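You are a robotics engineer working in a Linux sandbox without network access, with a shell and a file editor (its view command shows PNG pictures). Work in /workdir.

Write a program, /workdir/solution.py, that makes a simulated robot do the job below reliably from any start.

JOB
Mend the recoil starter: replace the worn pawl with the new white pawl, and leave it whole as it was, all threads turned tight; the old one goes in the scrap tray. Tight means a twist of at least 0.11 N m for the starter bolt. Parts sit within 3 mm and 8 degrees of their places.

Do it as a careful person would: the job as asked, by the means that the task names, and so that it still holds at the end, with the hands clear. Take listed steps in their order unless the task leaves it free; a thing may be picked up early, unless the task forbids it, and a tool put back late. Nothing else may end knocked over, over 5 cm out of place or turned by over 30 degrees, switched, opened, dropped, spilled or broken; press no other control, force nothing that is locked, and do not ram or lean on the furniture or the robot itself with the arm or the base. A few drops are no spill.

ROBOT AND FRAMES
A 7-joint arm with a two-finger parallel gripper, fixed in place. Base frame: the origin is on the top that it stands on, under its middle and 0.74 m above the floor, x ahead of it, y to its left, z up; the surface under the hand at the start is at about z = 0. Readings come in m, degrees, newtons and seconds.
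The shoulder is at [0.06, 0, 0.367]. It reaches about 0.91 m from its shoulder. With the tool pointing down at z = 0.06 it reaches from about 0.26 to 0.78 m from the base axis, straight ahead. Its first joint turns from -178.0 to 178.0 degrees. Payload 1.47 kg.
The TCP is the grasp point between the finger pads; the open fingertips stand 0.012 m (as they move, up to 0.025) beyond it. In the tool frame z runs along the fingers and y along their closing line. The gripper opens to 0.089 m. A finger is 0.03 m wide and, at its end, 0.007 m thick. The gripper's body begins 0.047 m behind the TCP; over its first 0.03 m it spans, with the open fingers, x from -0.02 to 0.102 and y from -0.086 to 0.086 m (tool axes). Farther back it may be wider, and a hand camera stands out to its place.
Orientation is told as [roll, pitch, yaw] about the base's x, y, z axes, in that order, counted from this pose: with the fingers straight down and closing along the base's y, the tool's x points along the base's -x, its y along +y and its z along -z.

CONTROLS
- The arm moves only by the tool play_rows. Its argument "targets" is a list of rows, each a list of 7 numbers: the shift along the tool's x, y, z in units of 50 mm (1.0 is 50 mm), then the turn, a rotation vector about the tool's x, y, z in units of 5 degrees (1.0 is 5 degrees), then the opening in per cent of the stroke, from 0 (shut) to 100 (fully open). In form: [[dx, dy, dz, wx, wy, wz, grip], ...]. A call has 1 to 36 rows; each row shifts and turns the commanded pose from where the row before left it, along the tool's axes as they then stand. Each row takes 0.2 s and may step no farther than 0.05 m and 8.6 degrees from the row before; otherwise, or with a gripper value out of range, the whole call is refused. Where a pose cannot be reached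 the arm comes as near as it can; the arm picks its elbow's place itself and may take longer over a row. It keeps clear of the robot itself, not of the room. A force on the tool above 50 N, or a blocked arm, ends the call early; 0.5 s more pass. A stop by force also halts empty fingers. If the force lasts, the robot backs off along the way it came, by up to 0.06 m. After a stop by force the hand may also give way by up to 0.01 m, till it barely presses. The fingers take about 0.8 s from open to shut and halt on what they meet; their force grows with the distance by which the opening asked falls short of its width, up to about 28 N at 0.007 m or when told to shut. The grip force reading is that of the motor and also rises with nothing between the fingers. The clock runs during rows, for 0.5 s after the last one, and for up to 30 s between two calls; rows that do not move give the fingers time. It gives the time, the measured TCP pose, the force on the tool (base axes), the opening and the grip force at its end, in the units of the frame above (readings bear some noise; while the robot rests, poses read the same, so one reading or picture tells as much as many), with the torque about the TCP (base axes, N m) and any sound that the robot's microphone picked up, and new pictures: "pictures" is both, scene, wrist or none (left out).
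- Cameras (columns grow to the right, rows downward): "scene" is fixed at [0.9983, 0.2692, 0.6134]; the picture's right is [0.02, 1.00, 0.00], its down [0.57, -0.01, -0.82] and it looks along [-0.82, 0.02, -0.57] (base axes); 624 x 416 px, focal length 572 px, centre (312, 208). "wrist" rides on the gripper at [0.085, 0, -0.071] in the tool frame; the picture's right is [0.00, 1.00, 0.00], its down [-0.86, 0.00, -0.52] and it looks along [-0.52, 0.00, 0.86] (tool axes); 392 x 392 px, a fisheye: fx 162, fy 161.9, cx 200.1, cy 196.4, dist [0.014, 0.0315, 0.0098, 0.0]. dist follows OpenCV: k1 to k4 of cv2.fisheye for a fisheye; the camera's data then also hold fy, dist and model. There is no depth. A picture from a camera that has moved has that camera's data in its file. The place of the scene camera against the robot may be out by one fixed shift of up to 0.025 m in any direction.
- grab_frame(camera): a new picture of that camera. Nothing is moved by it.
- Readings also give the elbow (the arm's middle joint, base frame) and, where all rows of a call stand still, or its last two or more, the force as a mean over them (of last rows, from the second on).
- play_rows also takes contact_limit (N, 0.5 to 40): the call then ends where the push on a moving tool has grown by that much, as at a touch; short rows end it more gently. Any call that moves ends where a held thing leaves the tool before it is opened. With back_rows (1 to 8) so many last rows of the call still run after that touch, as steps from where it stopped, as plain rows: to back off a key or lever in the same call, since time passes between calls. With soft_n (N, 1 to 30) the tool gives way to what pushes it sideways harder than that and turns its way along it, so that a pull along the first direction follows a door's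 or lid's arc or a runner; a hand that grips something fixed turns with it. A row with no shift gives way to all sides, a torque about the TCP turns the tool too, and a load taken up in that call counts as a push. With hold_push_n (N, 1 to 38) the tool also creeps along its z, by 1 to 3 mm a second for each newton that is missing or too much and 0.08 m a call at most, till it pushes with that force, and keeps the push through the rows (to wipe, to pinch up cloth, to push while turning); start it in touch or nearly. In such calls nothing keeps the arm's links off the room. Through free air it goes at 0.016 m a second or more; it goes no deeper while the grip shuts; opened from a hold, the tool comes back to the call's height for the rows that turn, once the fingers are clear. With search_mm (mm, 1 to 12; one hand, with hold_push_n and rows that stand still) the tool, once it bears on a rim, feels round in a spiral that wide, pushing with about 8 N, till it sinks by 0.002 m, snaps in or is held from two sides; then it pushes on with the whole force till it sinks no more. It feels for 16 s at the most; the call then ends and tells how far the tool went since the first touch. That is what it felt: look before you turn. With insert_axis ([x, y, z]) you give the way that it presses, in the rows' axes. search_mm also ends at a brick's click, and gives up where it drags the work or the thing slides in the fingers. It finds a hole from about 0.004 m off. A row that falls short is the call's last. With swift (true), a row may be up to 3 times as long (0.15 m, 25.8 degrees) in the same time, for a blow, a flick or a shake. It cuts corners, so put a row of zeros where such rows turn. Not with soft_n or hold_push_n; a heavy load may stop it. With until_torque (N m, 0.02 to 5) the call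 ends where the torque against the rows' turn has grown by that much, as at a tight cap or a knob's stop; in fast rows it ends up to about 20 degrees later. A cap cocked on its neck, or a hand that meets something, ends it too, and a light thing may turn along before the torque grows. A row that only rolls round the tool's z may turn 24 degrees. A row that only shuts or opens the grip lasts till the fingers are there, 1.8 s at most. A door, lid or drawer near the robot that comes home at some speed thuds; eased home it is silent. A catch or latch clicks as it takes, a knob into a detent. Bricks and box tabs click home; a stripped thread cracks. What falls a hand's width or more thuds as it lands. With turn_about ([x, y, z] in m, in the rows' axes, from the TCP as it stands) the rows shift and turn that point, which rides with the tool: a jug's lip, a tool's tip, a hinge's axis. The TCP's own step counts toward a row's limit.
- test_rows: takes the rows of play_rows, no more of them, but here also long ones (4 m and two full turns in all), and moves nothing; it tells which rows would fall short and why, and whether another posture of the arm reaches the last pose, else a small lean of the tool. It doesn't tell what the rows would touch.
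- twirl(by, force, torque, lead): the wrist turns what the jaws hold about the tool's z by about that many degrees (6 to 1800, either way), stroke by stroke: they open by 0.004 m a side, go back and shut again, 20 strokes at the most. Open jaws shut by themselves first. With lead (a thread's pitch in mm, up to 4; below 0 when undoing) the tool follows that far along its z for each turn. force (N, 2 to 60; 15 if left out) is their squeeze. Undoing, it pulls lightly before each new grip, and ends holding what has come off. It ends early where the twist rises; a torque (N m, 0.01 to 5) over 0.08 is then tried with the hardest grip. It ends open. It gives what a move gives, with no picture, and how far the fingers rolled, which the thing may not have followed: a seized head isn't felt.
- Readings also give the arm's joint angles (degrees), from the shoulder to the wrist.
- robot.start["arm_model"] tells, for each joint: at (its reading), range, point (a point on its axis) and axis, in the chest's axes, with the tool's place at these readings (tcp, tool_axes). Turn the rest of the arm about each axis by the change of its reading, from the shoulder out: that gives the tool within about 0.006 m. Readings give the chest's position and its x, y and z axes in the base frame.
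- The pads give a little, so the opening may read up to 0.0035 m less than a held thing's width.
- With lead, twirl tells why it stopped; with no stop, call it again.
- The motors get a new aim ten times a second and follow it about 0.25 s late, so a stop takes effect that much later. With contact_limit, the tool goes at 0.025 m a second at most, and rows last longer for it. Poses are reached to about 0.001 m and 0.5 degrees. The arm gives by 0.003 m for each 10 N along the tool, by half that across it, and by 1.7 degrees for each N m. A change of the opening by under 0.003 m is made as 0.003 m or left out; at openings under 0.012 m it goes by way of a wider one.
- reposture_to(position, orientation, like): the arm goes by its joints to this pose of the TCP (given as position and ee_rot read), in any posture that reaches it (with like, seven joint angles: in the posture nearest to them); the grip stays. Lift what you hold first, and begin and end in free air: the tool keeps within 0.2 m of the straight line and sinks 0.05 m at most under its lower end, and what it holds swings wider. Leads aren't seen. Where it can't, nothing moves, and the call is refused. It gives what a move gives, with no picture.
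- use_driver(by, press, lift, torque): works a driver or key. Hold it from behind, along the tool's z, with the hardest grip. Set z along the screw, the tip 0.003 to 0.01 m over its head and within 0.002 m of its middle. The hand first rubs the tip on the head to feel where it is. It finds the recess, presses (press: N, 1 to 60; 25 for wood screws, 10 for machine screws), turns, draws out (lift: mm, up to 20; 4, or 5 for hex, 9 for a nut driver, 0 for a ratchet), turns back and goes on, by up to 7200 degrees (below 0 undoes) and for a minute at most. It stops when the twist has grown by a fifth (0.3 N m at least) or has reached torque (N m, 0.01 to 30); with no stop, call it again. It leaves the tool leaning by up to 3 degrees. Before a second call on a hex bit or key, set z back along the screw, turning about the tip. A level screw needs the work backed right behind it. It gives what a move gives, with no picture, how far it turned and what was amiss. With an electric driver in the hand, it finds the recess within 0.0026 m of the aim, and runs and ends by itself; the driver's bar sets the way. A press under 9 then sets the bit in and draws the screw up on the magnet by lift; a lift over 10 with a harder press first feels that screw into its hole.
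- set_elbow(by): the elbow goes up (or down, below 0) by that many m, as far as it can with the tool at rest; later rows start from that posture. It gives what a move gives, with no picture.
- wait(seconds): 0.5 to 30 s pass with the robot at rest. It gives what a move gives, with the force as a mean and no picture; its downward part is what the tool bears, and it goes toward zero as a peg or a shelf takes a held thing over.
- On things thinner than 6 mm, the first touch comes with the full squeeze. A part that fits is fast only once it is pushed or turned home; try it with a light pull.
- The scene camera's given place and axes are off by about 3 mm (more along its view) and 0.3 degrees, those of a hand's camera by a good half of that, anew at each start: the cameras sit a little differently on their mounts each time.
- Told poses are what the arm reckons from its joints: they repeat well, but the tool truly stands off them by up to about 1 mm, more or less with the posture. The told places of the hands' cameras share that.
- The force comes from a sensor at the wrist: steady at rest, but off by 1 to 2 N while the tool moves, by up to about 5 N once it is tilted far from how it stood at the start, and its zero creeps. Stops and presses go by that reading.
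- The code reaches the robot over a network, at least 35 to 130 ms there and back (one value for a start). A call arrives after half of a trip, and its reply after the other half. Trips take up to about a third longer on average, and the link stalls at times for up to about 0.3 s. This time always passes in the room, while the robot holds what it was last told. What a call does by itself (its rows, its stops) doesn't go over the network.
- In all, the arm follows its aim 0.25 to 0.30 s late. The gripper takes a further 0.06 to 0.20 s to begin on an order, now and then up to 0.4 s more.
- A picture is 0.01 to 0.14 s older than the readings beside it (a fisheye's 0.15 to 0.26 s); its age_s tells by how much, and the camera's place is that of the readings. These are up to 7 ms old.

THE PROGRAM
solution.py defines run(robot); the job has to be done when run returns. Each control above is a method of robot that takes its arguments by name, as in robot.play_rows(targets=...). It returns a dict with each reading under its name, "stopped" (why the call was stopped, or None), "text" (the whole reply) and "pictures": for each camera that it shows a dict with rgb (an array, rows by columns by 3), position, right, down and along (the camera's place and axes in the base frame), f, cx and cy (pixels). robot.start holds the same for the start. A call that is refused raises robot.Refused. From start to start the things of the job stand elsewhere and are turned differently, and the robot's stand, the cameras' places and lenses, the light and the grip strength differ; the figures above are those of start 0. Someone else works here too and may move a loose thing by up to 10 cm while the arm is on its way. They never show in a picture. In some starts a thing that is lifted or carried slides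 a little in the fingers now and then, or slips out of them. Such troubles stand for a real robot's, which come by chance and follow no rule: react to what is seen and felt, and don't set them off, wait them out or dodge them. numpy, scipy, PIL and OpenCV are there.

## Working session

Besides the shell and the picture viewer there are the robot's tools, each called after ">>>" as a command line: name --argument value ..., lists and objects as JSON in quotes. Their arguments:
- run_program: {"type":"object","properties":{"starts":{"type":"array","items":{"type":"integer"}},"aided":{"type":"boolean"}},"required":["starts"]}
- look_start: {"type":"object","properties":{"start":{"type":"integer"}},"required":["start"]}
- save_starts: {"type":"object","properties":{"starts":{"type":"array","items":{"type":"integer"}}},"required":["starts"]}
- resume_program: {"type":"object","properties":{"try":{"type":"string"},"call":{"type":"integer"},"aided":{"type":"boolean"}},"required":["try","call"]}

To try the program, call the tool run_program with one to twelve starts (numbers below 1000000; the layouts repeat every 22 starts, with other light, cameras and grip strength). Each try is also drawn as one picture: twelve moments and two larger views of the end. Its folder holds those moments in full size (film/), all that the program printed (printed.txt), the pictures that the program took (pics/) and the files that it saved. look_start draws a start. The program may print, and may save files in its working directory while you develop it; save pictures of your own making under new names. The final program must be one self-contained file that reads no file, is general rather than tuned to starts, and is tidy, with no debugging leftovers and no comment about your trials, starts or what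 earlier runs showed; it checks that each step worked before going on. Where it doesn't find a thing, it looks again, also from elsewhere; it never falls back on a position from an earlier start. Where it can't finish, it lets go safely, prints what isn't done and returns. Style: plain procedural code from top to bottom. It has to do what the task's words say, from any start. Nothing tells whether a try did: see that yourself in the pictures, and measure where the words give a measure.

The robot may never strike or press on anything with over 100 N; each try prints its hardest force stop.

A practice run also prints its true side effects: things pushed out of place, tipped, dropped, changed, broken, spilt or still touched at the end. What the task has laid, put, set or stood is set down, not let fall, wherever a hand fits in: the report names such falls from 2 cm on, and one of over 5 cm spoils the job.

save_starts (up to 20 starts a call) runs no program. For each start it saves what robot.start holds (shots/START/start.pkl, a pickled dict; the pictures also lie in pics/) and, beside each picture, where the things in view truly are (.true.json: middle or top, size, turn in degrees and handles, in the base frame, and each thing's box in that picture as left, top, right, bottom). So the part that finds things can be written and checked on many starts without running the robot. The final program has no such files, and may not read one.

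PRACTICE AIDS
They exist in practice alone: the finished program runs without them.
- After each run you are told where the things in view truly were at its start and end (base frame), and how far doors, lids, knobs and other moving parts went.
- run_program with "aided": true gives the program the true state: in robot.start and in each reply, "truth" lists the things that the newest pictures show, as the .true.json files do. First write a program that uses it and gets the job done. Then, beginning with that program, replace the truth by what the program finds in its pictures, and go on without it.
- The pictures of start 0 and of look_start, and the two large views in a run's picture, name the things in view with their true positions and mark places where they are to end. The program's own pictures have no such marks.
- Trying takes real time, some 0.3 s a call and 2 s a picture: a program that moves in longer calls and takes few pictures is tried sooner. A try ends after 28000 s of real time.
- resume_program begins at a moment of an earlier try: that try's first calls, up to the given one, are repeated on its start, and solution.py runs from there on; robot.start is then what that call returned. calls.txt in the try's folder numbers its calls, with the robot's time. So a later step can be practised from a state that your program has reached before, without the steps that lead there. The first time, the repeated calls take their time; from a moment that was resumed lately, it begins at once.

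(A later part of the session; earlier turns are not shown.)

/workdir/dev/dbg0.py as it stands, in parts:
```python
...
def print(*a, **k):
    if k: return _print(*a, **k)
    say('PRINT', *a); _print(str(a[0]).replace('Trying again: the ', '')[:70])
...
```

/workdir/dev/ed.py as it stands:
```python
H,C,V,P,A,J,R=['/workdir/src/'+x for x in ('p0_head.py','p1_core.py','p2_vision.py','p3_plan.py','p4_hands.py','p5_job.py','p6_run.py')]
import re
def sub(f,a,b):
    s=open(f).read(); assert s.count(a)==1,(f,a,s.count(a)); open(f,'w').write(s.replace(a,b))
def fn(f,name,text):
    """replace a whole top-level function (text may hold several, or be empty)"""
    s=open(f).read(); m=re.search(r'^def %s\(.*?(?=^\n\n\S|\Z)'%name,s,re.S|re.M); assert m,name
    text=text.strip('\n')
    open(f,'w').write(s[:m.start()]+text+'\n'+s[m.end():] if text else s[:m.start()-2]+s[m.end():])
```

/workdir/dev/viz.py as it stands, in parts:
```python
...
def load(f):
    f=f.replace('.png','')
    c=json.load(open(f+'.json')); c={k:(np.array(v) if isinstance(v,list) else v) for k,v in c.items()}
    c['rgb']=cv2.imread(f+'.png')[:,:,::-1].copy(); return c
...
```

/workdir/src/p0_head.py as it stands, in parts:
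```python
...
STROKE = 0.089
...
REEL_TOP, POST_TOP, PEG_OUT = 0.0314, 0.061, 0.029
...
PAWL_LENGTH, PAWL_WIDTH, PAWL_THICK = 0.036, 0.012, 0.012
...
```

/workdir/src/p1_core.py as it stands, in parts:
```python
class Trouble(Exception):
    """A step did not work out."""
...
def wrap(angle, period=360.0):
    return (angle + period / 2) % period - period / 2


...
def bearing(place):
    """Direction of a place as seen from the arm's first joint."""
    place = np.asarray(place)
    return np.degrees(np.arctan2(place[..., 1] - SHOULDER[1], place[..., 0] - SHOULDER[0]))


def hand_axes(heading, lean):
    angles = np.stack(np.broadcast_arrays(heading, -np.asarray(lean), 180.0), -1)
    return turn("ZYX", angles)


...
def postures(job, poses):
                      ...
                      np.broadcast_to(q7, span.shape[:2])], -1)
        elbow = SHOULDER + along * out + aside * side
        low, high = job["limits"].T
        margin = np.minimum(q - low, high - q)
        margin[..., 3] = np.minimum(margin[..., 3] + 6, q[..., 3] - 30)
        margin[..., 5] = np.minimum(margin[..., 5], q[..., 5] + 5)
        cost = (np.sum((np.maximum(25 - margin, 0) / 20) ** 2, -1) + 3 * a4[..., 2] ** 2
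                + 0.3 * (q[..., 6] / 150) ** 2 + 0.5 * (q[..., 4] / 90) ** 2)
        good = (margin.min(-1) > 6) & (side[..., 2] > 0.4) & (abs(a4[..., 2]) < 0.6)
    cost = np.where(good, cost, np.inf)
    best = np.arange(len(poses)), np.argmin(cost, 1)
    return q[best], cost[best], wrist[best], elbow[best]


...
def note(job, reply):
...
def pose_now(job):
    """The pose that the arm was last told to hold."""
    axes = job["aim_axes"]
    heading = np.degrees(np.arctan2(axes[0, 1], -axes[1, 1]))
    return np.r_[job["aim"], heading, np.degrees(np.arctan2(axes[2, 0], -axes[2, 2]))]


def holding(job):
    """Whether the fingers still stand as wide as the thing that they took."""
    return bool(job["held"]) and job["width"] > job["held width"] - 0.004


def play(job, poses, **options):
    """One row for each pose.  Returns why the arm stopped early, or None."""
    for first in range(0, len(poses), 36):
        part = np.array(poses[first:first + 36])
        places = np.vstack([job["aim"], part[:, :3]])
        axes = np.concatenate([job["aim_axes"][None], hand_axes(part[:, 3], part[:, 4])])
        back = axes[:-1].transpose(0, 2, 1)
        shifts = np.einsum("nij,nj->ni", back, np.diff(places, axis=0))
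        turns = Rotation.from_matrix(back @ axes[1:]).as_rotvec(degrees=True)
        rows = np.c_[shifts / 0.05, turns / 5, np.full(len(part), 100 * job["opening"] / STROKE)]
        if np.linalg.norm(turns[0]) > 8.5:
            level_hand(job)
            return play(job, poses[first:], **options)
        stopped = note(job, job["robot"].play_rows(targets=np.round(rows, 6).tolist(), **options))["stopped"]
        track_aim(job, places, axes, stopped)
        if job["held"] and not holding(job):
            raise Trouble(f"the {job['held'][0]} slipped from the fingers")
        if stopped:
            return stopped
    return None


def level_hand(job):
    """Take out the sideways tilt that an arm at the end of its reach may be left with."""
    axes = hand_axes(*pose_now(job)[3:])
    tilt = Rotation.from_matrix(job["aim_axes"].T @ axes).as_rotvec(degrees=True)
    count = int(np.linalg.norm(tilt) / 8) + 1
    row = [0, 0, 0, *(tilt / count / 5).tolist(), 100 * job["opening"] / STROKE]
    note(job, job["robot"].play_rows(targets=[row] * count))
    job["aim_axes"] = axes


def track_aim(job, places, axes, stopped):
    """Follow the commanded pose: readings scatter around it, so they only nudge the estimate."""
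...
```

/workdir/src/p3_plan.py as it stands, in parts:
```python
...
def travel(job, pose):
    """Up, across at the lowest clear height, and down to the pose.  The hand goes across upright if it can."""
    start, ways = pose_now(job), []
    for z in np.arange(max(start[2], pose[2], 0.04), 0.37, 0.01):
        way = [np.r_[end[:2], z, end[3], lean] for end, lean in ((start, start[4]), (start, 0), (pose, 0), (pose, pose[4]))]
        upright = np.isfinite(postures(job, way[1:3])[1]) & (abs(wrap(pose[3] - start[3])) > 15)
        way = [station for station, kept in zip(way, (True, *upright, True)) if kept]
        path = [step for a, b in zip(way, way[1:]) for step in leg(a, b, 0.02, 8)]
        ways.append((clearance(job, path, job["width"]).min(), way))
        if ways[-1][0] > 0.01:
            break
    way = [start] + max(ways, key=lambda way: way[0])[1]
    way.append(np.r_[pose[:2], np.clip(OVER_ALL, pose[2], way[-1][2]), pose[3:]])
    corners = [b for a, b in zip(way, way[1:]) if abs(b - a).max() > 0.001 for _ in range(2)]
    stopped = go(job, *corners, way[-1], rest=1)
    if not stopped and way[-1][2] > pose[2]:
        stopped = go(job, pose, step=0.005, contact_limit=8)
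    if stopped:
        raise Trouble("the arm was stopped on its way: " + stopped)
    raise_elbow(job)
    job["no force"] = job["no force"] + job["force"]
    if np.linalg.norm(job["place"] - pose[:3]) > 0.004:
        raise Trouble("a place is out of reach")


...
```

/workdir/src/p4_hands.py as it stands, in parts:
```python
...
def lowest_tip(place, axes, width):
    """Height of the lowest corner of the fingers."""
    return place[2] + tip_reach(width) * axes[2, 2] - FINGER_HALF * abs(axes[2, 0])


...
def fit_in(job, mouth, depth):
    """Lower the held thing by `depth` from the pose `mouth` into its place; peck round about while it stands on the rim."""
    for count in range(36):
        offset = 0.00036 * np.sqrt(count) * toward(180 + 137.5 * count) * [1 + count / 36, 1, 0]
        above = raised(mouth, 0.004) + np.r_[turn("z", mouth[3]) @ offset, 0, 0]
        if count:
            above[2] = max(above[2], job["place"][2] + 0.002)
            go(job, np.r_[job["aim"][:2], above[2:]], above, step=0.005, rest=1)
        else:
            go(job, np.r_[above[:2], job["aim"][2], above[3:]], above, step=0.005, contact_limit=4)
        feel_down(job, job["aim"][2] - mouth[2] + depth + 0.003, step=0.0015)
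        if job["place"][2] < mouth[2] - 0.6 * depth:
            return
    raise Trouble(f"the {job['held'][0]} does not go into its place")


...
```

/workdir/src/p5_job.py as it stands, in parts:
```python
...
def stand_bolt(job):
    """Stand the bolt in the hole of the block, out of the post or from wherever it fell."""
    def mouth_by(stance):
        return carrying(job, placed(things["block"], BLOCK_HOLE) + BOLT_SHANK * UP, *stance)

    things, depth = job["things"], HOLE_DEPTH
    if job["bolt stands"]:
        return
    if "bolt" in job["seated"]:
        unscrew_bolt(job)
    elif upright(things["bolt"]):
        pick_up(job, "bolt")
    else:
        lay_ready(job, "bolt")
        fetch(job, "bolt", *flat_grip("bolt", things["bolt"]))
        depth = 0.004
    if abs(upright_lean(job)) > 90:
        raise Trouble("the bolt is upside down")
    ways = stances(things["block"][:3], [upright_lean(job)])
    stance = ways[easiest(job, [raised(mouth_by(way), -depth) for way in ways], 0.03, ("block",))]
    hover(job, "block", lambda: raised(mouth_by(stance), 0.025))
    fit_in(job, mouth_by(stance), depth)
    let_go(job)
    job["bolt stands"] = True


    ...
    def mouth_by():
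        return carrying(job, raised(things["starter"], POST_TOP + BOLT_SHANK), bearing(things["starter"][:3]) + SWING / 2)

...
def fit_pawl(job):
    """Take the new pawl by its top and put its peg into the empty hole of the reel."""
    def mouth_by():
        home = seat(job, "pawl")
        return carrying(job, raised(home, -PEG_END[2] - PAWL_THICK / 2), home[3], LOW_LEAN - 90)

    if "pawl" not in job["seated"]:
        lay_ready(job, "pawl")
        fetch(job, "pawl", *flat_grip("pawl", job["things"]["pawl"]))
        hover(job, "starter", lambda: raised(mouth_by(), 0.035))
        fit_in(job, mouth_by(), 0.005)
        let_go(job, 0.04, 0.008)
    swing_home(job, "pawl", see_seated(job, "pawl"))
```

```bash
cd /workdir && cat lq lg; ls runs | tail -14; for s in 23 26 31; do echo == $s; ./lq 029_start$s PRINT 12 1 1 200; done
```

```text
#!/bin/bash
# lq run pattern before after [nth]: log around a line, with joints
n=$(grep -n "$2" runs/$1/log.txt | sed -n "${5:-1}p" | cut -d: -f1)
sed -n "$((n-$3>0?n-$3:1)),$((n+$4))p" runs/$1/log.txt | sed 's/err \[[^]]*\]//; s/ M [-0-9.]* w/ w/; s/: the force on the tool changed.*//; s/,//g; s/  */ /g; s/\[ /[/g' | cut -c1-${6:-170}
#!/bin/bash
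# lg run from to : compact log
sed -n "/$2/,/${3:-ZZZZ}/p" runs/$1/log.txt | grep -v '^    T.*\(scrap\|leaflet\|timber\)' | sed 's/ q \[[^]]*\]//; s/: the force on the tool changed.*//; s/  */ /g' | cut -c1-${4:-150}
028_start7
028_start8
029_start22
029_start23
029_start24
029_start25
029_start26
029_start27
029_start28
029_start29
029_start30
029_start31
029_start32
029_start33
== 23
#29 recognise pawl . [0.276 0.194 0.006 90. 0. ] 0.1400
 = recognise [0.2821 0.1966 0.006 275.3744 180. ]
 = find [0.2821 0.1966 0.006 275.3744 180. ]
#29 choose_station pawl
 #30 set_opening 58.4 [0.3565 0.1676 0.0987] [161.9 0. ] F [0.4 0.0 0.3] w 0.0238 q [-7 9 33 155 -16 18 -121] 
 #31 play 63.7 [0.2847 0.1967 0.0994] [5.4 0. ] F [0.3 -0.2 0.0] w 0.0238 q [19 2 22 164 -4 15 38] 
 #32 play[8] 66.0 [0.2845 0.197 0.0597] [5.4 0. ] F [0.5 -0.3 0.3] w 0.0238 q [27 13 9 162 -22 6 52] 
#32 take pawl [0.2821 0.1966 0.006 275.3744 180. ] [0.2841 0.1968 0.0251 365.3744 0. ] 0.0120
 #33 play[3] 68.8 [0.2853 0.1974 0.0253] [5.4 0. ] F [0.6 0.1 1.1] w 0.0238 q [37 23 -2 159 -27 -2 56] stopped in row 10
 #34 play 69.6 [0.284 0.1976 0.0263] [5.4 0. ] F [0.2 0.2 0.5] w 0.0238 q [38 22 -2 159 -27 -2 56] 
#34 shut_on pawl [0.2821 0.1966 0.0062 275.3744 180. ] 0.0120
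 #35 set_opening 70.9 [0.284 0.1976 0.0262] [5.4 0. ] F [0.3 0.1 0.3] w 0.0 q [38 22 -2 159 -26 -2 57] 
PRINT Trying again: the pawl is not in the fingers
#35 free_hand
== 26
#29 recognise pawl . [0.416 0.228 0.006 135. 0. ] 0.1400
 = recognise [0.4283 0.2339 0.006 327.9597 180. ]
 = find [0.4283 0.2339 0.006 327.9597 180. ]
#29 choose_station pawl
 #30 set_opening 55.8 [0.4919 0.1887 0.0983] [152.6 0. ] F [-0.3 0.1 0.0] w 0.0244 q [15 24 8 128 -7 28 -124] 
 #31 play 59.4 [0.4262 0.2302 0.0981] [58. 0.] F [-0.1 0.2 0.0] w 0.0244 q [41 20 -8 137 7 24 -31] 
 #32 play[8] 61.6 [0.4264 0.2309 0.0605] [58. 0.] F [-0.1 0.3 0.3] w 0.0244 q [40 26 -6 136 9 19 -33] 
#32 take pawl [0.4283 0.2339 0.006 327.9597 180. ] [0.4262 0.2305 0.0251 417.9597 0. ] 0.0120
 #33 play[3] 64.5 [0.4262 0.2301 0.0252] [58. 0.] F [-0.4 0.3 0.8] w 0.0244 q [38 32 -4 134 10 14 -34] stopped in row 11
 #34 play 65.3 [0.4258 0.2299 0.0262] [58. 0.] F [-0.2 0.0 -0.1] w 0.0244 q [38 32 -4 134 10 14 -34] 
#34 shut_on pawl [0.4283 0.2339 0.0061 327.9597 180. ] 0.0120
 #35 set_opening 66.5 [0.4258 0.23 0.0262] [58. 0.] F [-0.1 0.0 0.0] w 0.0 q [38 32 -4 134 10 14 -34] 
PRINT Trying again: the pawl is not in the fingers
#35 free_hand
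== 31
 T recoil starter [0.027 -0.239 0.031] -97.0 0 [0.0 0.061]
 T brake washer [0.028 -0.231 0.06] -97.0 0 [0.057 0.062]
STEP take_off plate call 131
 #132 set_opening 256.9 [0.0802 -0.4058 0.0491] [-87.2 0.1] F [-0.2 0.4 0.1] w 0.0379 q [-49 31 -32 138 48 22 -35] 
#132 hover starter <lambda>
 #133 play 260.2 [0.0273 -0.232 0.1092] [-97.2 0. ] F [-0.2 0.3 0.1] w 0.0379 q [-54 -18 -59 174 -45 21 29] 
 = hover [0.0276 -0.2311 0.0003 262.7915 0. ]
#134 come_down plate [0.0276 -0.2311 0.0742 -97.2085 0. ]
 #135 play[4] 262.9 [0.0279 -0.2312 0.0743] [-97.2 0. ] F [-0.5 0.4 0.5] w 0.0379 q [-43 3 -45 174 31 4 -21] 
#135 shut_on plate [0.0276 -0.2311 0.0443 262.7915 0. ] 0.0240
 #136 set_opening 264.0 [0.0278 -0.2313 0.0744] [-97.2 0. ] F [-0.6 1.2 3.9] w 0.0239 q [-43 3 -45 174 30 4 -21] 
 #137 play[5] 264.9 [0.0275 -0.2317 0.0746] [-97.2 0. ] F [-1.3 -0.7 0.2] w 0.0239 q [-42 3 -46 174 29 4 -20] stopped in row 1
PRINT Trying again: the plate does not come away
#137 free_hand
```

```bash
cd /workdir && grep -n "PRINT\|STEP" runs/029_start30/log.txt | head -30; ./lg 029_start30 "STEP fit_pawl" "STEP put_back plate" 170 | grep -v "play\[1\]\|play \|set_opening" | awk 'NR<22 || NR>50' | head -90
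```

```text
1:STEP survey call 0
22:STEP lay_ready pawl call 25
44:PRINT Trying again: the pawl slipped from the fingers
125:STEP stand_bolt call 91
198:STEP take_off washer call 151
218:STEP take_off plate call 162
238:STEP tell_worn call 173
244:STEP scrap_pawl call 177
274:STEP fit_pawl call 192
368:PRINT Trying again: the pawl does not go into its place
452:STEP put_back plate call 329
482:STEP put_back washer call 346
514:STEP insert_bolt call 366
538:STEP tighten_bolt call 379
611:STEP free_hand call 439
615:PRINT The starter is mended.
STEP fit_pawl call 192
#192 find pawl 141.9190
 #194 play[8] 387.7 [0.5228, 0.2626, 0.0989] [143.4 -0. ] err [ 0.3 0.3 -0.1] F [-0.3, -0.5, -0.1] M 0.0 w 0.0233 
#195 recognise pawl . [ 0.4542 0.3129 0.006 141.919 90. ] 0.1400
 = recognise [ 0.4545 0.3134 0.006 141.3469 90. ]
 = find [ 0.4545 0.3134 0.006 141.3469 90. ]
#195 choose_station pawl
 #198 play[8] 395.2 [0.4688, 0.3023, 0.0591] [141.3 65. ] err [-0.1 0.3 0.2] F [-4.1, -1.5, 1.8] M -0.51 w 0.0485 
#198 take pawl [ 0.4545 0.3134 0.006 141.3469 90. ] [ 0.4688 0.3019 0.0239 141.3469 65. ] 0.0360
 #199 play[3] 397.9 [0.468, 0.3023, 0.024] [141.3 65. ] err [-0.7 0.3 0.2] F [-4.2, -1.2, 2.9] M -0.47 w 0.0485 stopped in row 10
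#200 shut_on pawl [ 0.4545 0.3134 0.0067 141.3469 90. ] 0.0360
 #202 play[5] 401.3 [0.4687, 0.3022, 0.0404] [141.3 65. ] err [0.1 0.2 0. ] F [-4.6, -1.5, 1.7] M -0.56 w 0.036 
#202 hover starter <lambda>
 H pawl [ 0.3142 0.3529 0.0828 30.4579 -0.2 ] [([0.276, 0.302, 0.032], -149.0, 0), ([0.313, 0.353, 0.077], 31.0, 1)]
 = hover [ 0.2954 0.3275 0.0001 390.6186 0. ]
#204 fit_in [ 0.3307 0.3624 0.0643 390.6186 -25. ] 0.0050
 #205 play[4] 411.2 [0.3311, 0.3633, 0.068] [ 30.6 -25. ] err [ 0.4 0.8 -0.3] F [-2.2, 0.0, -0.1] M 0.07 w 0.036 
 #206 play[3.0] 413.1 [0.3313, 0.3628, 0.0617] [ 30.6 -25. ] err [0.5 0.2 0.3] F [-2.1, 0.3, 0.5] M 0.12 w 0.036 stopped in row 7
 #208 play[3.0] 416.6 [0.331, 0.3627, 0.0619] [ 30.6 -25. ] err [0. 0.3 0.2] F [-2.3, 0.1, 0.5] M 0.11 w 0.036 stopped in row 8
 #210 play[3.0] 420.0 [0.331, 0.3628, 0.062] [ 30.6 -25. ] err [0.5 0. 0.1] F [-1.8, 0.2, 0.1] M 0.09 w 0.036 stopped in row 7
 #212 play[3.0] 423.4 [0.3307, 0.3623, 0.0621] [ 30.6 -25. ] err [0.2 0.5 0.3] F [-1.8, 0.7, 0.6] M 0.1 w 0.036 stopped in row 7
 #272 play[3.0] 514.4 [0.3327, 0.3644, 0.0671] [ 30.6 -25. ] err [-0. -0.5 0. ] F [-2.4, -0.1, -0.2] M 0.07 w 0.036 stopped in row 4
 #274 play[3.0] 517.5 [0.3271, 0.36, 0.0644] [ 30.6 -25. ] err [ 0. -0.4 0.2] F [-2.0, 0.1, 0.3] M 0.09 w 0.036 stopped in row 6
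 #276 play[3.0] 520.3 [0.3342, 0.3624, 0.0672] [ 30.6 -25. ] err [ 0.2 -0.1 0.2] F [-2.4, -0.4, 0.3] M 0.05 w 0.036 stopped in row 4
PRINT Trying again: the pawl does not go into its place
#276 free_hand
 #277 play[5] 521.9 [0.3336, 0.3627, 0.0873] [ 30.6 -25. ] err [-0.3 0.2 0.2] F [-1.8, 0.0, -0.2] M 0.05 w 0.036 
#277 park
#277 set_down [ 0.1465 0.3377 0.0298 75.6354 0. ]
 #279 play[8] 529.4 [0.1458, 0.3374, 0.0502] [75.6 0. ] err [-0.5 -0.3 0.4] F [-0.4, -0.4, -0.1] M 0.0 w 0.0355 
 #280 play[3.0] 531.1 [0.1463, 0.3381, 0.0391] [75.6 0. ] err [-0. 0.4 0.1] F [-0.3, 0.0, 0.4] M 0.0 w 0.0355 stopped in row 6
#280 let_go
 #283 play[8] 536.4 [0.1464, 0.3373, 0.1242] [75.6 0. ] err [ 0.1 -0.2 0.2] F [-0.7, 0.1, 0.0] M 0.02 w 0.0475 
#283 gather pawl
#284 locate pawl
#290 spot_fallen pawl . [ 0.1437 0.3284 0.006 75.3777 24.8 ]
 T white pawl [0.139, 0.321, 0.006] 150.0 90 [0.0, 0.012]
 = spot_fallen ([ 0.1373 0.318 0.0078 59.8601 90. ], 0.7824)
 = locate [ 0.1373 0.318 0.0078 59.8601 90. ]
#290 find pawl
 #292 play[8] 551.9 [0.0524, 0.3161, 0.0986] [1.3 0. ] err [ 0.1 0. -0.3] F [-0.6, -0.3, 0.1] M 0.0 w 0.0888 
#293 recognise pawl . [ 0.1373 0.318 0.0078 59.8601 90. ] 0.1400
 = recognise [ 0.1375 0.318 0.006 59.2128 90. ]
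 = find [ 0.1375 0.318 0.006 59.2128 90. ]
#293 find pawl 59.2128
#295 recognise pawl . [ 0.1375 0.318 0.006 59.2128 90. ] 0.1400
 = recognise [ 0.1376 0.3179 0.006 59.3325 90. ]
 = find [ 0.1376 0.3179 0.006 59.3325 90. ]
#295 choose_station pawl
 #298 play[8] 563.0 [0.13, 0.3225, 0.0599] [149.3 0. ] err [ 0.1 -0. -0.2] F [-0.2, -0.4, -0.2] M 0.01 w 0.024 
#298 take pawl [ 0.1376 0.3179 0.006 59.3325 90. ] [ 0.1299 0.3225 0.0251 149.3325 0. ] 0.0120
 #299 play[3] 565.7 [0.1301, 0.3224, 0.0258] [149.3 0. ] err [ 0.2 -0.1 0.1] F [-0.5, -0.3, 0.3] M 0.01 w 0.024 stopped in row 10
#300 shut_on pawl [ 0.1376 0.3179 0.0067 59.3325 90. ] 0.0120
 #302 play[5] 569.0 [0.1299, 0.3221, 0.0418] [149.3 0. ] err [-0.1 -0.3 0.1] F [-0.3, -0.4, 0.0] M 0.0 w 0.012 
#302 set_down [ 0.4509 0.3052 0.0259 233.2338 0. ]
 #305 play[8] 581.7 [0.4506, 0.3054, 0.0462] [-126.8 0. ] err [-0.3 0.2 0.3] F [0.1, -0.4, 0.3] M 0.01 w 0.012 
 #306 play[3.0] 583.8 [0.4512, 0.3052, 0.0308] [-126.8 0. ] err [ 0.3 -0. 0. ] F [-0.6, -0.7, 0.3] M 0.01 w 0.012 stopped in row 8
#306 let_go
#308 find pawl 143.3321
#311 recognise pawl . [ 0.4562 0.312 0.0109 143.3321 90.2 ] 0.1400
 = recognise [ 0.4569 0.3117 0.006 143.0618 90. ]
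 = find [ 0.4569 0.3117 0.006 143.0618 90. ]
 #314 play[8] 602.2 [0.4708, 0.3009, 0.0592] [143.1 65. ] err [-0.8 0.1 0.3] F [-4.1, -1.4, 2.1] M -0.48 w 0.048 
#315 take pawl [ 0.4569 0.3117 0.006 143.0618 90. ] [ 0.4716 0.3007 0.0239 143.0618 65. ] 0.0360
 #316 play[3] 606.2 [0.4713, 0.3018, 0.0241] [143.1 65. ] err [-0.2 0.9 0.2] F [-3.9, -1.8, 2.8] M -0.48 w 0.048 stopped in row 10
#317 shut_on pawl [ 0.4569 0.3117 0.0067 143.0618 90. ] 0.0360
 #319 play[5] 609.6 [0.4708, 0.301, 0.0403] [143.1 65. ] err [-0.6 -0. -0.1] F [-3.6, -1.4, 2.0] M -0.44 w 0.036 
#319 hover starter <lambda>
 H pawl [ 0.314 0.3525 0.0828 30.6578 0.1 ] [([0.274, 0.301, 0.032], -150.0, 0), ([0.313, 0.352, 0.077], 31.0, 0)]
 = hover [ 0.2935 0.3261 0.0003 390.5138 0. ]
#321 fit_in [ 0.3289 0.3609 0.0651 390.5138 -25. ] 0.0050
 #322 play[4] 619.7 [0.3291, 0.3612, 0.0693] [ 30.5 -25. ] err [0.2 0.2 0.1] F [-1.6, 0.1, -0.5] M 0.06 w 0.036 
 #323 play[3.0] 621.9 [0.329, 0.3612, 0.0618] [ 30.5 -25. ] err [0.1 0.2 0.2] F [-1.9, 0.5, 0.4] M 0.11 w 0.036 stopped in row 8
#323 let_go 0.0400 0.0080
#325 see_seated pawl
#327 hover starter <lambda>
 = hover [ 0.2934 0.3264 0.0002 390.4152 0. ]
 = see_seated [ 0.3127 0.3519 0.0376 390.6062 0. ]
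#329 swing_home pawl [ 0.3127 0.3519 0.0376 390.6062 0. ]
 T recoil starter [0.3, 0.33, 0.031] 30.0 0 [0.0, 0.061]
 T white pawl [0.274, 0.301, 0.032] -150.0 0 [0.022, 0.043]
 T white pawl [0.312, 0.351, 0.032] 31.0 0 [0.022, 0.043]
STEP put_back plate call 329
```

```bash
cd /workdir && for s in 22 23 24 26 27 29 30 31 32 33; do echo -n "$s: "; sed -n '/nip_up/,/= nip_up/p' runs/029_start$s/log.txt | grep "spin\|= nip" | sed 's/.* F \[[^,]*, [^,]*, \([^]]*\)\] M \([-0-9.]*\).*/\2(\1)/' | tr '\n' ' ' | sed 's/  */ /g'; echo; done
```

```text
22: 0.12(13.9) 0.15(14.3) 0.2(13.4) -0.1(13.4) = nip_up . 
23: 0.05(14.4) 0.07(14.9) 0.11(14.6) 0.2(13.6) -0.06(11.5) = nip_up . 
24: 0.11(12.6) 0.13(15.7) 0.13(15.6) 0.18(14.5) -0.06(11.9) = nip_up . 
26: 0.08(11.0) 0.08(10.8) 0.14(13.1) 0.2(12.7) 0.04(10.3) = nip_up . 
27: 0.09(12.9) 0.18(10.3) 0.17(12.5) 0.01(8.7) = nip_up . 
29: 0.11(12.4) 0.13(13.2) 0.17(12.9) -0.03(9.1) = nip_up . 
30: 0.12(15.6) 0.15(12.3) 0.21(15.1) -0.03(15.2) = nip_up . 
31: 0.14(11.9) 0.14(13.4) 0.14(11.3) 0.21(17.6) 0.01(15.3) = nip_up . 
32: 0.1(12.4) 0.16(12.6) 0.18(12.9) 0.25(11.6) 0.0(7.5) = nip_up . 
33: 0.16(13.0) 0.15(13.0) 0.16(12.5) 0.2(12.6) 0.06(12.3) = nip_up . 
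```

```bash
cd /workdir && cat > dev/pk2.py <<'E'
import re,glob,sys
for d in sorted(glob.glob('runs/02[5-9]_*')+glob.glob('runs/0[3-9]*')):
    if len(sys.argv)>1 and not any(a in d for a in sys.argv[1:]): continue
    try: L=open(d+'/log.txt').read().split('\n')
    except: continue
    for i,l in enumerate(L):
        if ' fit_in [' in l and '-25.' in l:
            m=[float(x) for x in re.findall(r'[-0-9.]+',l.split('fit_in')[1])]
            zs=[]
            for k in L[i+1:]:
                if not k.startswith('    #'): break
                if 'play[3.0]' in k: zs.append(float(k.split('[')[2].split(']')[0].split(',')[2]))
            print(d[5:],'mouth %.1f'%(m[2]*1000),' '.join('%.1f'%(z*1000) for z in zs[:14]),len(zs))
E
python3 dev/pk2.py
```

```text
025_start10 mouth 64.9 61.0 1
025_start9 mouth 65.7 61.4 1
026_start0 mouth 65.1 63.2 60.7 2
026_start12 mouth 65.7 64.7 61.3 2
026_start13 mouth 65.2 63.4 63.5 60.9 3
026_start15 mouth 65.8 64.9 61.3 2
026_start18 mouth 64.8 61.0 1
026_start19 mouth 66.0 61.5 1
026_start5 mouth 65.5 60.9 1
027_start11 mouth 65.4 64.3 63.9 64.0 61.0 4
027_start3 mouth 64.8 65.1 63.5 60.9 3
027_start4 mouth 66.1 61.3 1
027_start8 mouth 65.3 60.7 1
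028_start1 mouth 64.7 61.3 1
028_start14 mouth 64.9 61.5 1
028_start16 mouth 65.5 60.4 1
028_start17 mouth 65.5 65.1 65.0 64.9 64.4 65.1 61.0 6
028_start7 mouth 65.8 61.5 1
028_start8 mouth 65.8 64.4 61.0 2
029_start22 mouth 65.2 61.2 1
029_start23 mouth 64.3 60.2 1
029_start24 mouth 65.5 60.7 1
029_start25 mouth 65.7 60.7 1
029_start26 mouth 64.9 64.2 63.6 61.2 3
029_start27 mouth 65.2 60.5 1
029_start29 mouth 64.6 63.2 62.9 64.3 61.5 4
029_start30 mouth 64.3 61.7 61.9 62.0 62.1 63.1 61.9 61.8 61.9 62.0 64.8 63.2 61.7 64.8 63.5 36
029_start30 mouth 65.1 61.8 1
029_start31 mouth 65.6 60.6 1
029_start32 mouth 65.5 61.5 1
029_start33 mouth 65.5 63.3 61.1 2
```

```bash
cd /workdir && ./lq 029_start28 "Traceback" 400 0 1 190 | grep -v "^ *#[0-9]* play [0-9.]* \[.*q \[.*\] *$" | head -5; grep -n "STEP\|PRINT" runs/029_start28/log.txt; sed -n '1,60p' runs/029_start28/log.txt | sed 's/err \[[^]]*\]//; s/ F \[[^]]*\] M [-0-9.]* w/ w/; s/,//g; s/  */ /g' | cut -c1-170 | tail -42
```

```text
Traceback (most recent call last):
1:STEP survey call 0
25:STEP lay_ready pawl call 31
 #30 play[8] 45.3 [0.2862 0.3618 0.1004] [178. 0.] w 0.0888 q [67 18 -8 138 6 24 -125] 
#31 recognise tray . [0.362 0.486 0. ] 0.5500
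 = recognise [ 0.4456 0.5855 0. 36.6492 0. ]
#31 recognise block . [0.362 0.486 0. ] 0.5500
 = recognise [ 0.5049 0.4549 0. 36.5477 0. ]
 T recoil starter [0.295 0.364 0.031] -8.0 0 [0.0 0.061]
STEP lay_ready pawl call 31
#31 find pawl None
 #33 play 60.0 [0.6159 0.4239 0.1001] [103.4 -0. ] w 0.0888 q [47 66 -20 54 21 63 -74] 
 #34 play[8] 60.8 [0.616 0.4241 0.0989] [103.4 0. ] w 0.0888 q [47 66 -20 54 21 63 -74] 
#35 recognise pawl . [ 0.596 0.506 0.006 90. 0. ] 0.1400
 = recognise [ 0.6022 0.4943 0.006 267.5873 180. ]
 = find [ 0.6022 0.4943 0.006 267.5873 180. ]
#35 choose_station pawl
 #36 set_opening 63.2 [0.6159 0.4241 0.0987] [103.4 0. ] w 0.024 q [47 66 -20 54 21 63 -74] 
 #37 play 67.3 [0.5978 0.4949 0.0987] [-2.4 15. ] w 0.024 q [67 71 -41 59 34 51 35] 
 #38 play[8] 69.5 [0.5975 0.4944 0.0623] [-2.4 15. ] w 0.024 q [66 76 -42 57 37 49 35] 
#39 take pawl [ 0.6022 0.4943 0.006 267.5873 180. ] [ 0.5979 0.4945 0.0281 357.5873 15. ] 0.0120
 #40 play[3] 73.5 [0.5977 0.4952 0.0284] [-2.4 15. ] w 0.0243 q [54 74 -17 55 7 43 48] stopped in row 10: the force on the tool changed by as much as was ask
 #41 play 74.2 [0.5977 0.495 0.029] [-2.4 15. ] w 0.024 q [54 74 -17 55 7 43 48] 
#41 shut_on pawl [ 0.6022 0.4943 0.0063 267.5873 180. ] 0.0120
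 #42 set_opening 75.5 [0.5977 0.4951 0.029] [-2.4 15. ] w 0.0123 q [54 74 -17 55 7 43 48] 
 #43 play[5] 76.8 [0.598 0.4943 0.0445] [-2.4 15. ] w 0.0123 q [54 72 -17 57 7 43 48] 
#43 set_down [ 0.5096 0.3689 0.0287 -140.6267 15. ]
 #44 play 84.7 [0.5098 0.3687 0.0587] [-140.6 15. ] w 0.0123 q [15 62 36 77 -34 68 -162] 
 #45 play[8] 85.7 [0.5096 0.3681 0.0483] [-140.6 15. ] w 0.0123 q [15 63 35 77 -34 67 -162] 
 #46 play[3.0] 88.1 [0.5096 0.3695 0.029] [-140.6 15. ] w 0.0123 q [16 65 34 75 -35 66 -162] stopped in row 9: the force on the tool changed by as much as was aske
#46 let_go
 #47 set_opening 89.3 [0.51 0.3685 0.0289] [-140.6 15. ] w 0.024 q [16 65 34 76 -35 66 -162] 
 #48 play 90.5 [0.5095 0.3683 0.0542] [-140.6 15. ] w 0.024 q [15 62 35 77 -34 68 -162] 
#48 find pawl 129.1873
 #537 play 484.4 [0.5165 0.3604 0.0991] #537 play 484.4 [0.5165 0.3604 0.0991] #537 play 484.4 [0.5165 0.3604 0.0991] [-106.9 0. ] w 0.024 q [-16 81 79 95 -82 78 -176] 
 #537 play 484.4 [0.5165 0.3604 0.0991] [-106.9 0. ] w 0.024 q [-16 81 79 95 -82 78 -176] 
 #537 play 484.4 [0.5165 0.3604 0.0991] [-106.9 0. ] w 0.024 q [-16 81 79 95 -82 78 -176] 
 #537 play 484.4 [0.5165 0.3604 0.0991] [-106.9 0. ] w 0.024 q [-16 81 79 95 -82 78 -176] 
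 #537 play 484.4 [0.5165 0.3604 0.0991] [-106.9 0. ] w 0.024 q [-16 81 79 95 -82 78 -176] 
 #537 play 484.4 [0.5165 0.3604 0.0991] [-106.9 0. ] w 0.024 q [-16 81 79 95 -82 78 -176] 
 #537 play 484.4 [0.5165 0.3604 0.0991] [-106.9 0. ] w 0.024 q [-16 81 79 95 -82 78 -176] 
 #537 play 484.4 [0.5165 0.3604 0.0991] [-106.9 0. ] w 0.024 q [-16 81 79 95 -82 78 -176] 
 #537 play 484.4 [0.5165 0.3604 0.0991] [-106.9 0. ] w 0.024 q [-16 81 79 95 -82 78 -176] 
 #537 play 484.4 [0.5165 0.3604 0.0991] [-106.9 0. ] w 0.024 q [-16 81 79 95 -82 78 -176] 
 #537 play 484.4 [0.5165 0.3604 0.0991] [-106.9 0. ] w 0.024 q [-16 81 79 95 -82 78 -176] 
```

```bash
cd /workdir && ./lq 029_start24 PRINT 14 14 1 175; cat dev/qs.py; python3 dev/qs.py 029
```

```text
 = find [0.5884 0.1025 0.006 330.6584 180. ]
#31 choose_station pawl
 #32 set_opening 61.3 [0.6538 0.0236 0.0988] [129.5 -0. ] F [-0.1 0.3 0.0] w 0.0236 q [169 -43 -164 96 -16 43 -117] 
 #33 play 64.3 [0.5804 0.0879 0.0982] [60.7 -0. ] F [-0.3 0.2 0.1] w 0.0236 q [159 -37 -148 113 -32 38 -30] 
 #34 play[8] 66.5 [0.5806 0.0881 0.0602] [60.7 0. ] F [-0.1 0.0 0.3] w 0.0236 q [154 -46 -143 111 -45 39 -22] 
#35 take pawl [0.5884 0.1025 0.006 330.6584 180. ] [0.5806 0.0885 0.0251 420.6584 0. ] 0.0120
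 #36 play[3] 70.6 [0.5811 0.088 0.025] [60.7 0. ] F [-0.1 0.2 0.8] w 0.0236 q [165 -46 -156 110 -35 31 -27] stopped in row 10
 #37 play 71.5 [0.5809 0.0886 0.0262] [60.7 0. ] F [0.0 0.1 0.0] w 0.0236 q [164 -47 -155 110 -37 31 -26] 
#37 shut_on pawl [0.5884 0.1025 0.0058 330.6584 180. ] 0.0120
 #38 set_opening 72.7 [0.581 0.0883 0.0261] [60.7 0. ] F [0.0 0.1 -0.1] w 0.0124 q [164 -47 -155 110 -37 31 -26] 
 #39 play[5] 73.9 [0.5802 0.088 0.0408] [60.7 0. ] F [-0.2 0.1 0.0] w 0.0124 q [159 -46 -149 111 -41 35 -24] 
#39 set_down [0.506 0.1137 0.0262 -151.2137 0. ]
 #40 play 80.4 [0.5071 0.1114 0.0571] [-147. -0.] F [0.1 0.0 0.0] w 0.0124 q [175 -31 -164 129 -21 22 176] 
 #41 play[8] 81.4 [0.5086 0.1106 0.0548] [-148.2 -0. ] F [-0.2 0.2 -0.2] w 0.0124 q [175 -32 -163 128 -20 23 176] 
PRINT Trying again: a place is out of reach
#41 free_hand
 #42 play[5] 82.8 [0.5084 0.111 0.0753] [-148.2 -0. ] F [0.2 0.0 -0.1] w 0.0124 q [174 -28 -162 129 -20 25 176] 
#42 park
#42 set_down [0.4068 0.2409 0.0262 34.7778 0. ]
 #43 play 89.2 [0.4064 0.2408 0.0745] [34.8 -0. ] F [0.0 0.1 0.3] w 0.0124 q [152 -44 -122 133 -65 41 45] 
 #44 play[8] 91.0 [0.4062 0.2408 0.0459] [34.8 0. ] F [-0.1 0.1 0.2] w 0.0124 q [156 -48 -127 131 -70 39 48] 
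 #46 play[3.0] 94.6 [0.4065 0.2422 0.026] [34.8 -0. ] F [-0.1 0.4 0.8] w 0.0124 q [166 -44 -138 130 -66 31 47] stopped in row 9
#46 let_go
 #47 set_opening 95.7 [0.4058 0.2412 0.026] [34.8 -0. ] F [0.0 -0.1 0.3] w 0.024 q [165 -44 -138 131 -66 31 47] 
 #48 play 96.9 [0.4065 0.2408 0.0506] [34.8 -0. ] F [0.0 0.3 0.1] w 0.024 q [160 -43 -131 132 -64 35 45] 
 #49 play[8] 99.9 [0.4062 0.241 0.1107] [34.8 -0. ] F [-0.2 0.2 -0.1] w 0.024 q [150 -36 -118 135 -54 40 38] 
#49 gather pawl
 #50 set_opening 101.6 [0.4062 0.2409 0.1106] [34.8 -0. ] F [-0.2 0.2 -0.1] w 0.0888 q [150 -36 -118 135 -54 40 38] 
#50 locate pawl
import re,sys,glob,numpy as np
for d in sorted(glob.glob('runs/%s_*'%sys.argv[1])):
    L=[(int(m[1]),eval(m[2])) for m in re.finditer(r'#(\d+) .* q (\[.*?\])',open(d+'/log.txt').read())]
    n=np.array([l[0] for l in L]); q=np.array([l[1] for l in L])
    i=np.argmax(abs(q[:,2]))
    print(d[5:],'first',q[0,:3],'max q3 #%d'%n[i],q[i],'frac>60 %.2f'%np.mean(abs(q[:,2])>60),'q7',abs(q[:,6]).max(),'q5',abs(q[:,4]).max(),'min q6',q[:,5].min())
029_start22 first [ 70 -17   6] max q3 #207 [-105  -37  162  127   32   20  -23] frac>60 0.62 q7 166 q5 67 min q6 10
029_start23 first [ 70 -32 -39] max q3 #262 [-66 -14 163 162  42   6 -60] frac>60 0.50 q7 162 q5 74 min q6 -2
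029_start24 first [ 97 -34 -65] max q3 #32 [ 169  -43 -164   96  -16   43 -117] frac>60 0.15 q7 176 q5 72 min q6 7
029_start25 first [ 63 -29 -53] max q3 #299 [-11  26  81 163 -65  28  30] frac>60 0.02 q7 175 q5 83 min q6 1
029_start26 first [ 41 -22   7] max q3 #72 [ -17   67   44   90    9   76 -130] frac>60 0.00 q7 146 q5 54 min q6 9
029_start27 first [ 49 -25   7] max q3 #109 [-21   3  75 163 -10  16 -87] frac>60 0.02 q7 150 q5 46 min q6 9
029_start28 first [ 96 -12   6] max q3 #537 [ -16   81   79   95  -82   78 -176] frac>60 0.94 q7 176 q5 82 min q6 24
029_start29 first [35  4  7] max q3 #322 [ 95  21 -52 142  35  30 102] frac>60 0.00 q7 156 q5 51 min q6 12
029_start30 first [ 58 -38 -30] max q3 #433 [108  20 -50 142  32  29 103] frac>60 0.00 q7 148 q5 54 min q6 3
029_start31 first [-94  13  -3] max q3 #247 [  64  -55 -153   88  -31   45   17] frac>60 0.16 q7 162 q5 71 min q6 3
029_start32 first [-48 -22   9] max q3 #160 [ 113  -29 -159  139  -36   17   42] frac>60 0.20 q7 169 q5 70 min q6 2
029_start33 first [-46 -16   6] max q3 #106 [-127  -33  167  133   27   16 -138] frac>60 0.71 q7 168 q5 64 min q6 12
```

```bash
cd /workdir && python3 - <<'E'
import pickle,glob,numpy as np
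for s in range(22):
    try: d=pickle.load(open(f'shots/{s}/start.pkl','rb'))
    except Exception as e: print(s,'none'); continue
    p=d['position']; b=np.degrees(np.arctan2(p[1],p[0]-.06))
    print(s,p,d['ee_rot'],'facing %.0f'%((d['ee_rot'][2]+180-b+180)%360-180),np.round(d['joint angles']).astype(int).tolist())
print(d['arm_model']['range'])
E
```

```text
0 [0.4154, 0.3354, 0.3456] [0.0, 0.0, -0.1] facing 137 [36, 3, 7, 110, 0, 67, -136]
1 [0.1682, 0.3277, 0.3074] [0.0, 0.0, 0.0] facing 108 [65, -23, 6, 143, 3, 60, -111]
2 [0.4369, 0.3073, 0.3521] [0.0, -0.1, 0.1] facing 141 [33, 2, 7, 110, 0, 68, -141]
3 [0.4736, 0.2469, 0.2783] [0.0, 0.0, 0.0] facing 149 [10, 6, 21, 119, -2, 56, -147]
4 [0.0953, 0.4034, 0.2528] [0.0, 0.0, 0.0] facing 95 [79, -7, 6, 137, 1, 49, -96]
5 [-0.0192, 0.3764, 0.2611] [0.0, 0.0, 0.0] facing 78 [95, -11, 6, 140, 2, 51, -79]
6 [0.1425, 0.3863, 0.3086] [0.0, 0.0, 0.0] facing 102 [71, -13, 6, 134, 2, 59, -103]
7 [0.4716, 0.251, 0.2724] [0.0, -0.1, 0.0] facing 149 [10, 6, 22, 120, -3, 55, -146]
8 [0.2435, 0.3818, 0.3485] [0.0, 0.0, 0.0] facing 116 [57, -10, 6, 124, 1, 66, -117]
9 [0.1512, -0.3839, 0.3499] [-0.1, -0.1, 0.0] facing -103 [-81, -15, 4, 129, 1, 66, 102]
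10 [0.4223, -0.1888, 0.3237] [0.0, 0.0, 0.1] facing -152 [-38, -11, 10, 130, 2, 62, 150]
11 [0.4565, 0.0755, 0.3253] [0.0, 0.0, 0.0] facing 169 [90, -39, -66, 128, -37, 74, -139]
12 [0.4341, 0.3109, 0.3153] [0.0, 0.0, 0.1] facing 140 [33, 4, 7, 114, 0, 62, -140]
13 [0.2266, -0.2898, 0.2764] [0.0, 0.0, 0.1] facing -120 [-65, -23, 5, 148, 2, 55, 118]
14 [0.4544, 0.2656, 0.2783] [0.0, 0.0, 0.0] facing 146 [21, 4, 14, 120, -1, 55, -145]
15 [0.4882, 0.2166, 0.2741] [-0.1, -0.1, 0.0] facing 153 [6, 6, 21, 120, -2, 55, -151]
16 [0.3195, -0.2392, 0.2612] [0.0, 0.0, 0.0] facing -137 [-48, -18, 5, 146, 2, 51, 136]
17 [0.4425, 0.1353, 0.3159] [0.0, 0.0, -0.1] facing 160 [95, -32, -66, 129, -32, 69, -135]
18 [0.2986, 0.3119, 0.3026] [0.0, 0.0, -0.1] facing 127 [46, -13, 6, 135, 2, 58, -129]
19 [0.241, -0.3612, 0.2789] [-0.1, -0.1, -0.1] facing -117 [-68, -9, 4, 135, 1, 54, 116]
20 none
21 none
[[-175.0, 175.0], [-116.0, 118.0], [-175.0, 175.0], [-3.0, 181.0], [-175.0, 175.0], [-95.0, 178.0], [-175.0, 175.0]]
```

```bash
cd /workdir && cat > /tmp/e.py <<'E'
exec(open('/workdir/dev/ed.py').read())
sub(C,'''        good = (margin.min(-1) > 6) & (side[..., 2] > 0.4) & (abs(a4[..., 2]) < 0.6)
    cost''','''        good = (margin.min(-1) > 6) & (side[..., 2] > 0.4) & (abs(a4[..., 2]) < 0.6) & (q[..., 1] > -42)
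    good &= (abs(wrap(poses[:, 3] - bearing(poses))) < 156)[:, None]
    cost''')
fn(C,'play','''
def play(job, poses, **options):
    """One row for each pose.  Returns why the arm stopped early, or None."""
    level_hand(job)
    for first in range(0, len(poses), 36):
        part = np.array(poses[first:first + 36])
        places = np.vstack([job["aim"], part[:, :3]])
        axes = np.concatenate([job["aim_axes"][None], hand_axes(part[:, 3], part[:, 4])])
        back = axes[:-1].transpose(0, 2, 1)
        shifts = np.einsum("nij,nj->ni", back, np.diff(places, axis=0))
        turns = Rotation.from_matrix(back @ axes[1:]).as_rotvec(degrees=True)
        rows = np.c_[shifts / 0.05, turns / 5, np.full(len(part), 100 * job["opening"] / STROKE)]
        stopped = note(job, job["robot"].play_rows(targets=np.round(rows, 6).tolist(), **options))["stopped"]
        track_aim(job, places, axes, stopped)
        if job["held"] and not holding(job):
            raise Trouble(f"the {job['held'][0]} slipped from the fingers")
        if stopped:
            return stopped
        if np.linalg.norm(job["aim"] - places[-1]) > 0.01 or abs(job["axes"] - axes[-1]).max() > 0.06:
            raise Trouble("a place is out of reach")
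    return None
''')
fn(C,'level_hand','''
def level_hand(job):
    """Take out the sideways tilt that an arm at the end of its reach may be left with."""
    axes = hand_axes(*pose_now(job)[3:])
    tilt = Rotation.from_matrix(job["aim_axes"].T @ axes).as_rotvec(degrees=True)
    if np.linalg.norm(tilt) > 2:
        count = int(np.linalg.norm(tilt) / 8) + 1
        row = [0, 0, 0, *(tilt / count / 5).tolist(), 100 * job["opening"] / STROKE]
        note(job, job["robot"].play_rows(targets=[row] * count))
        job["aim_axes"] = axes
''')
sub(P,'''    for z in np.arange(max(start[2], pose[2], 0.04), 0.37, 0.01):
        way = [np.r_[end[:2], z, end[3], lean] for end, lean in ((start, start[4]), (start, 0), (pose, 0), (pose, pose[4]))]
''','''    for z in np.arange(np.clip(max(start[2], pose[2]), 0.04, 0.16), 0.37, 0.01):
        way = [np.r_[end[:2], max(z, end[2]), end[3], lean]
               for end, lean in ((start, start[4]), (start, 0), (pose, 0), (pose, pose[4]))]
''')
sub(A,"if job[\"place\"][2] < mouth[2] - 0.6 * depth:","if job[\"place\"][2] < mouth[2] - min(0.6 * depth, depth - 0.0027):")
sub(J,"        depth = 0.004\n","        depth = 0.005\n")
sub(J,'''        fit_in(job, mouth_by(), 0.005)
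''','''        fit_in(job, mouth_by(), lowest_tip(mouth_by(), job["axes"], PAWL_LENGTH) - REEL_TOP)
''')
E
python3 /tmp/e.py; ls keep/fall | grep 029; cat dev/t24.py; cat dev/env.py | head -60
```

```text
029_23_44.pkl
029_23_50.pkl
029_24_57.pkl
029_24_89.pkl
029_25_236.pkl
029_25_250.pkl
029_25_264.pkl
029_25_278.pkl
029_25_292.pkl
029_25_387.pkl
029_25_393.pkl
029_25_399.pkl
029_25_405.pkl
029_25_411.pkl
029_26_162.pkl
029_26_271.pkl
029_26_44.pkl
029_26_50.pkl
029_27_231.pkl
029_27_237.pkl
029_30_290.pkl
029_30_49.pkl
029_31_151.pkl
from env import *
TRUE = {'pawl': 'white pawl', 'worn pawl': 'worn pawl', 'bolt': 'starter bolt', 'washer': 'brake washer', 'plate': 'guide plate'}
def contrast(pictures,name,pose):
    out=[]
    for p in pictures:
        pts,n=silhouette(p,name,pose); uv=project(p,placed(pose,pts)); im=tinted(np.log(p['rgb']+8.),name)
        a,b=(ndimage.map_coordinates(im,(uv+k*n).T[::-1],order=1) for k in (-2.5,2.5)); out+=list(a-b)
    return np.round(np.percentile(out or [0],[25,50]),2).tolist()
def work(f):
    name,mid,pics,T,job=pickle.load(open(f,'rb'))
    t=sorted([t for t in T if t['name']==TRUE[name]],key=lambda t:np.linalg.norm(np.array(t['centre'][:2])-seat(job,'good pawl')[:2])<.005)
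    c=np.array(t[0]['centre']) if t else np.zeros(3)
    pose,sh=spot_fallen(job,name,pics,mid)
    if pose is None: return f[10:-4],name,'none'
    return f[10:-4],name,'d %.0f'%(1000*np.linalg.norm(c[:2]-mid[:2])),'z',c[2],*(t and (t[0]['yaw'],t[0]['tilt'])),'| %.2f'%sh,contrast(pics,name,pose),'err %.0f'%(1000*np.linalg.norm(pose[:2]-c[:2])),'%.4f %.0f %.0f'%tuple(pose[2:])
if __name__=='__main__':
    seen=set(); fs=[]
    for f in sorted(glob.glob('keep/fall/%s*.pkl'%(sys.argv[1] if len(sys.argv)>1 else ''))):
        name,mid,pics,T,job=pickle.load(open(f,'rb'))
        key=(f[10:15],name,str([np.round(t['centre'],2) for t in T if t['name']==TRUE[name]]),tuple(np.round(mid[:2]*12)))
        if key not in seen and (len(sys.argv)<3 or name in sys.argv[2:]): fs.append(f)
        seen.add(key)
    for r in multiprocessing.Pool(2).imap(work,fs): print(*r)
import pickle, sys, time, glob, json
exec(''.join(open(f).read() for f in sorted(glob.glob('/workdir/src/p*.py'))))
from viz import tile
import viz
def data(s): return pickle.load(open('/workdir/keep/d/%d.pkl' % s, 'rb'))
ALL = sorted(int(f.split('/')[-1][:-4]) for f in glob.glob('/workdir/keep/d/*.pkl'))
def crop(p, c, half, scale, gain=1):
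    u, v = np.round(project(p, c)).astype(int)
    im = cv2.getRectSubPix(np.ascontiguousarray(p['rgb'][:, :, ::-1]), (2*half+1, 2*half+1), (float(u), float(v)))
    im = cv2.resize(im, None, fx=scale, fy=scale, interpolation=cv2.INTER_CUBIC)
    return cv2.convertScaleAbs(im, alpha=gain), lambda P: (project(p, P) - [u - half, v - half] + 0.5) * scale - 0.5
def loadpic(f, mount=np.zeros(6)):
    p = remounted(viz.load(f), mount); p['clear'] = np.ones(p['rgb'].shape[:2], np.uint8); return p
np.set_printoptions(suppress=True, linewidth=200, precision=4)
def handpic(f, mount, w=0.089):
    p=loadpic(f,mount)
    ax=np.array([p['right'],p['down'],p['along']]).T@np.array([[0,1,0],[-.857,0,-.515],[-.515,0,.857]])
    p['clear']=clear_view(p,p['position']-ax@CAMERA,ax,w); return p
def overlay(p, items, centre, half, scale, gain=1.5):
    im, to = crop(p, centre, half, scale, gain)
    for name, pose, col in items:
        pts,_ = silhouette(p,name,np.array(pose,float))
        for u in to(placed(np.array(pose,float),pts)): cv2.circle(im,tuple(np.round(u*8).astype(int).tolist()),8,col,-1,cv2.LINE_AA,3)
    return im
```

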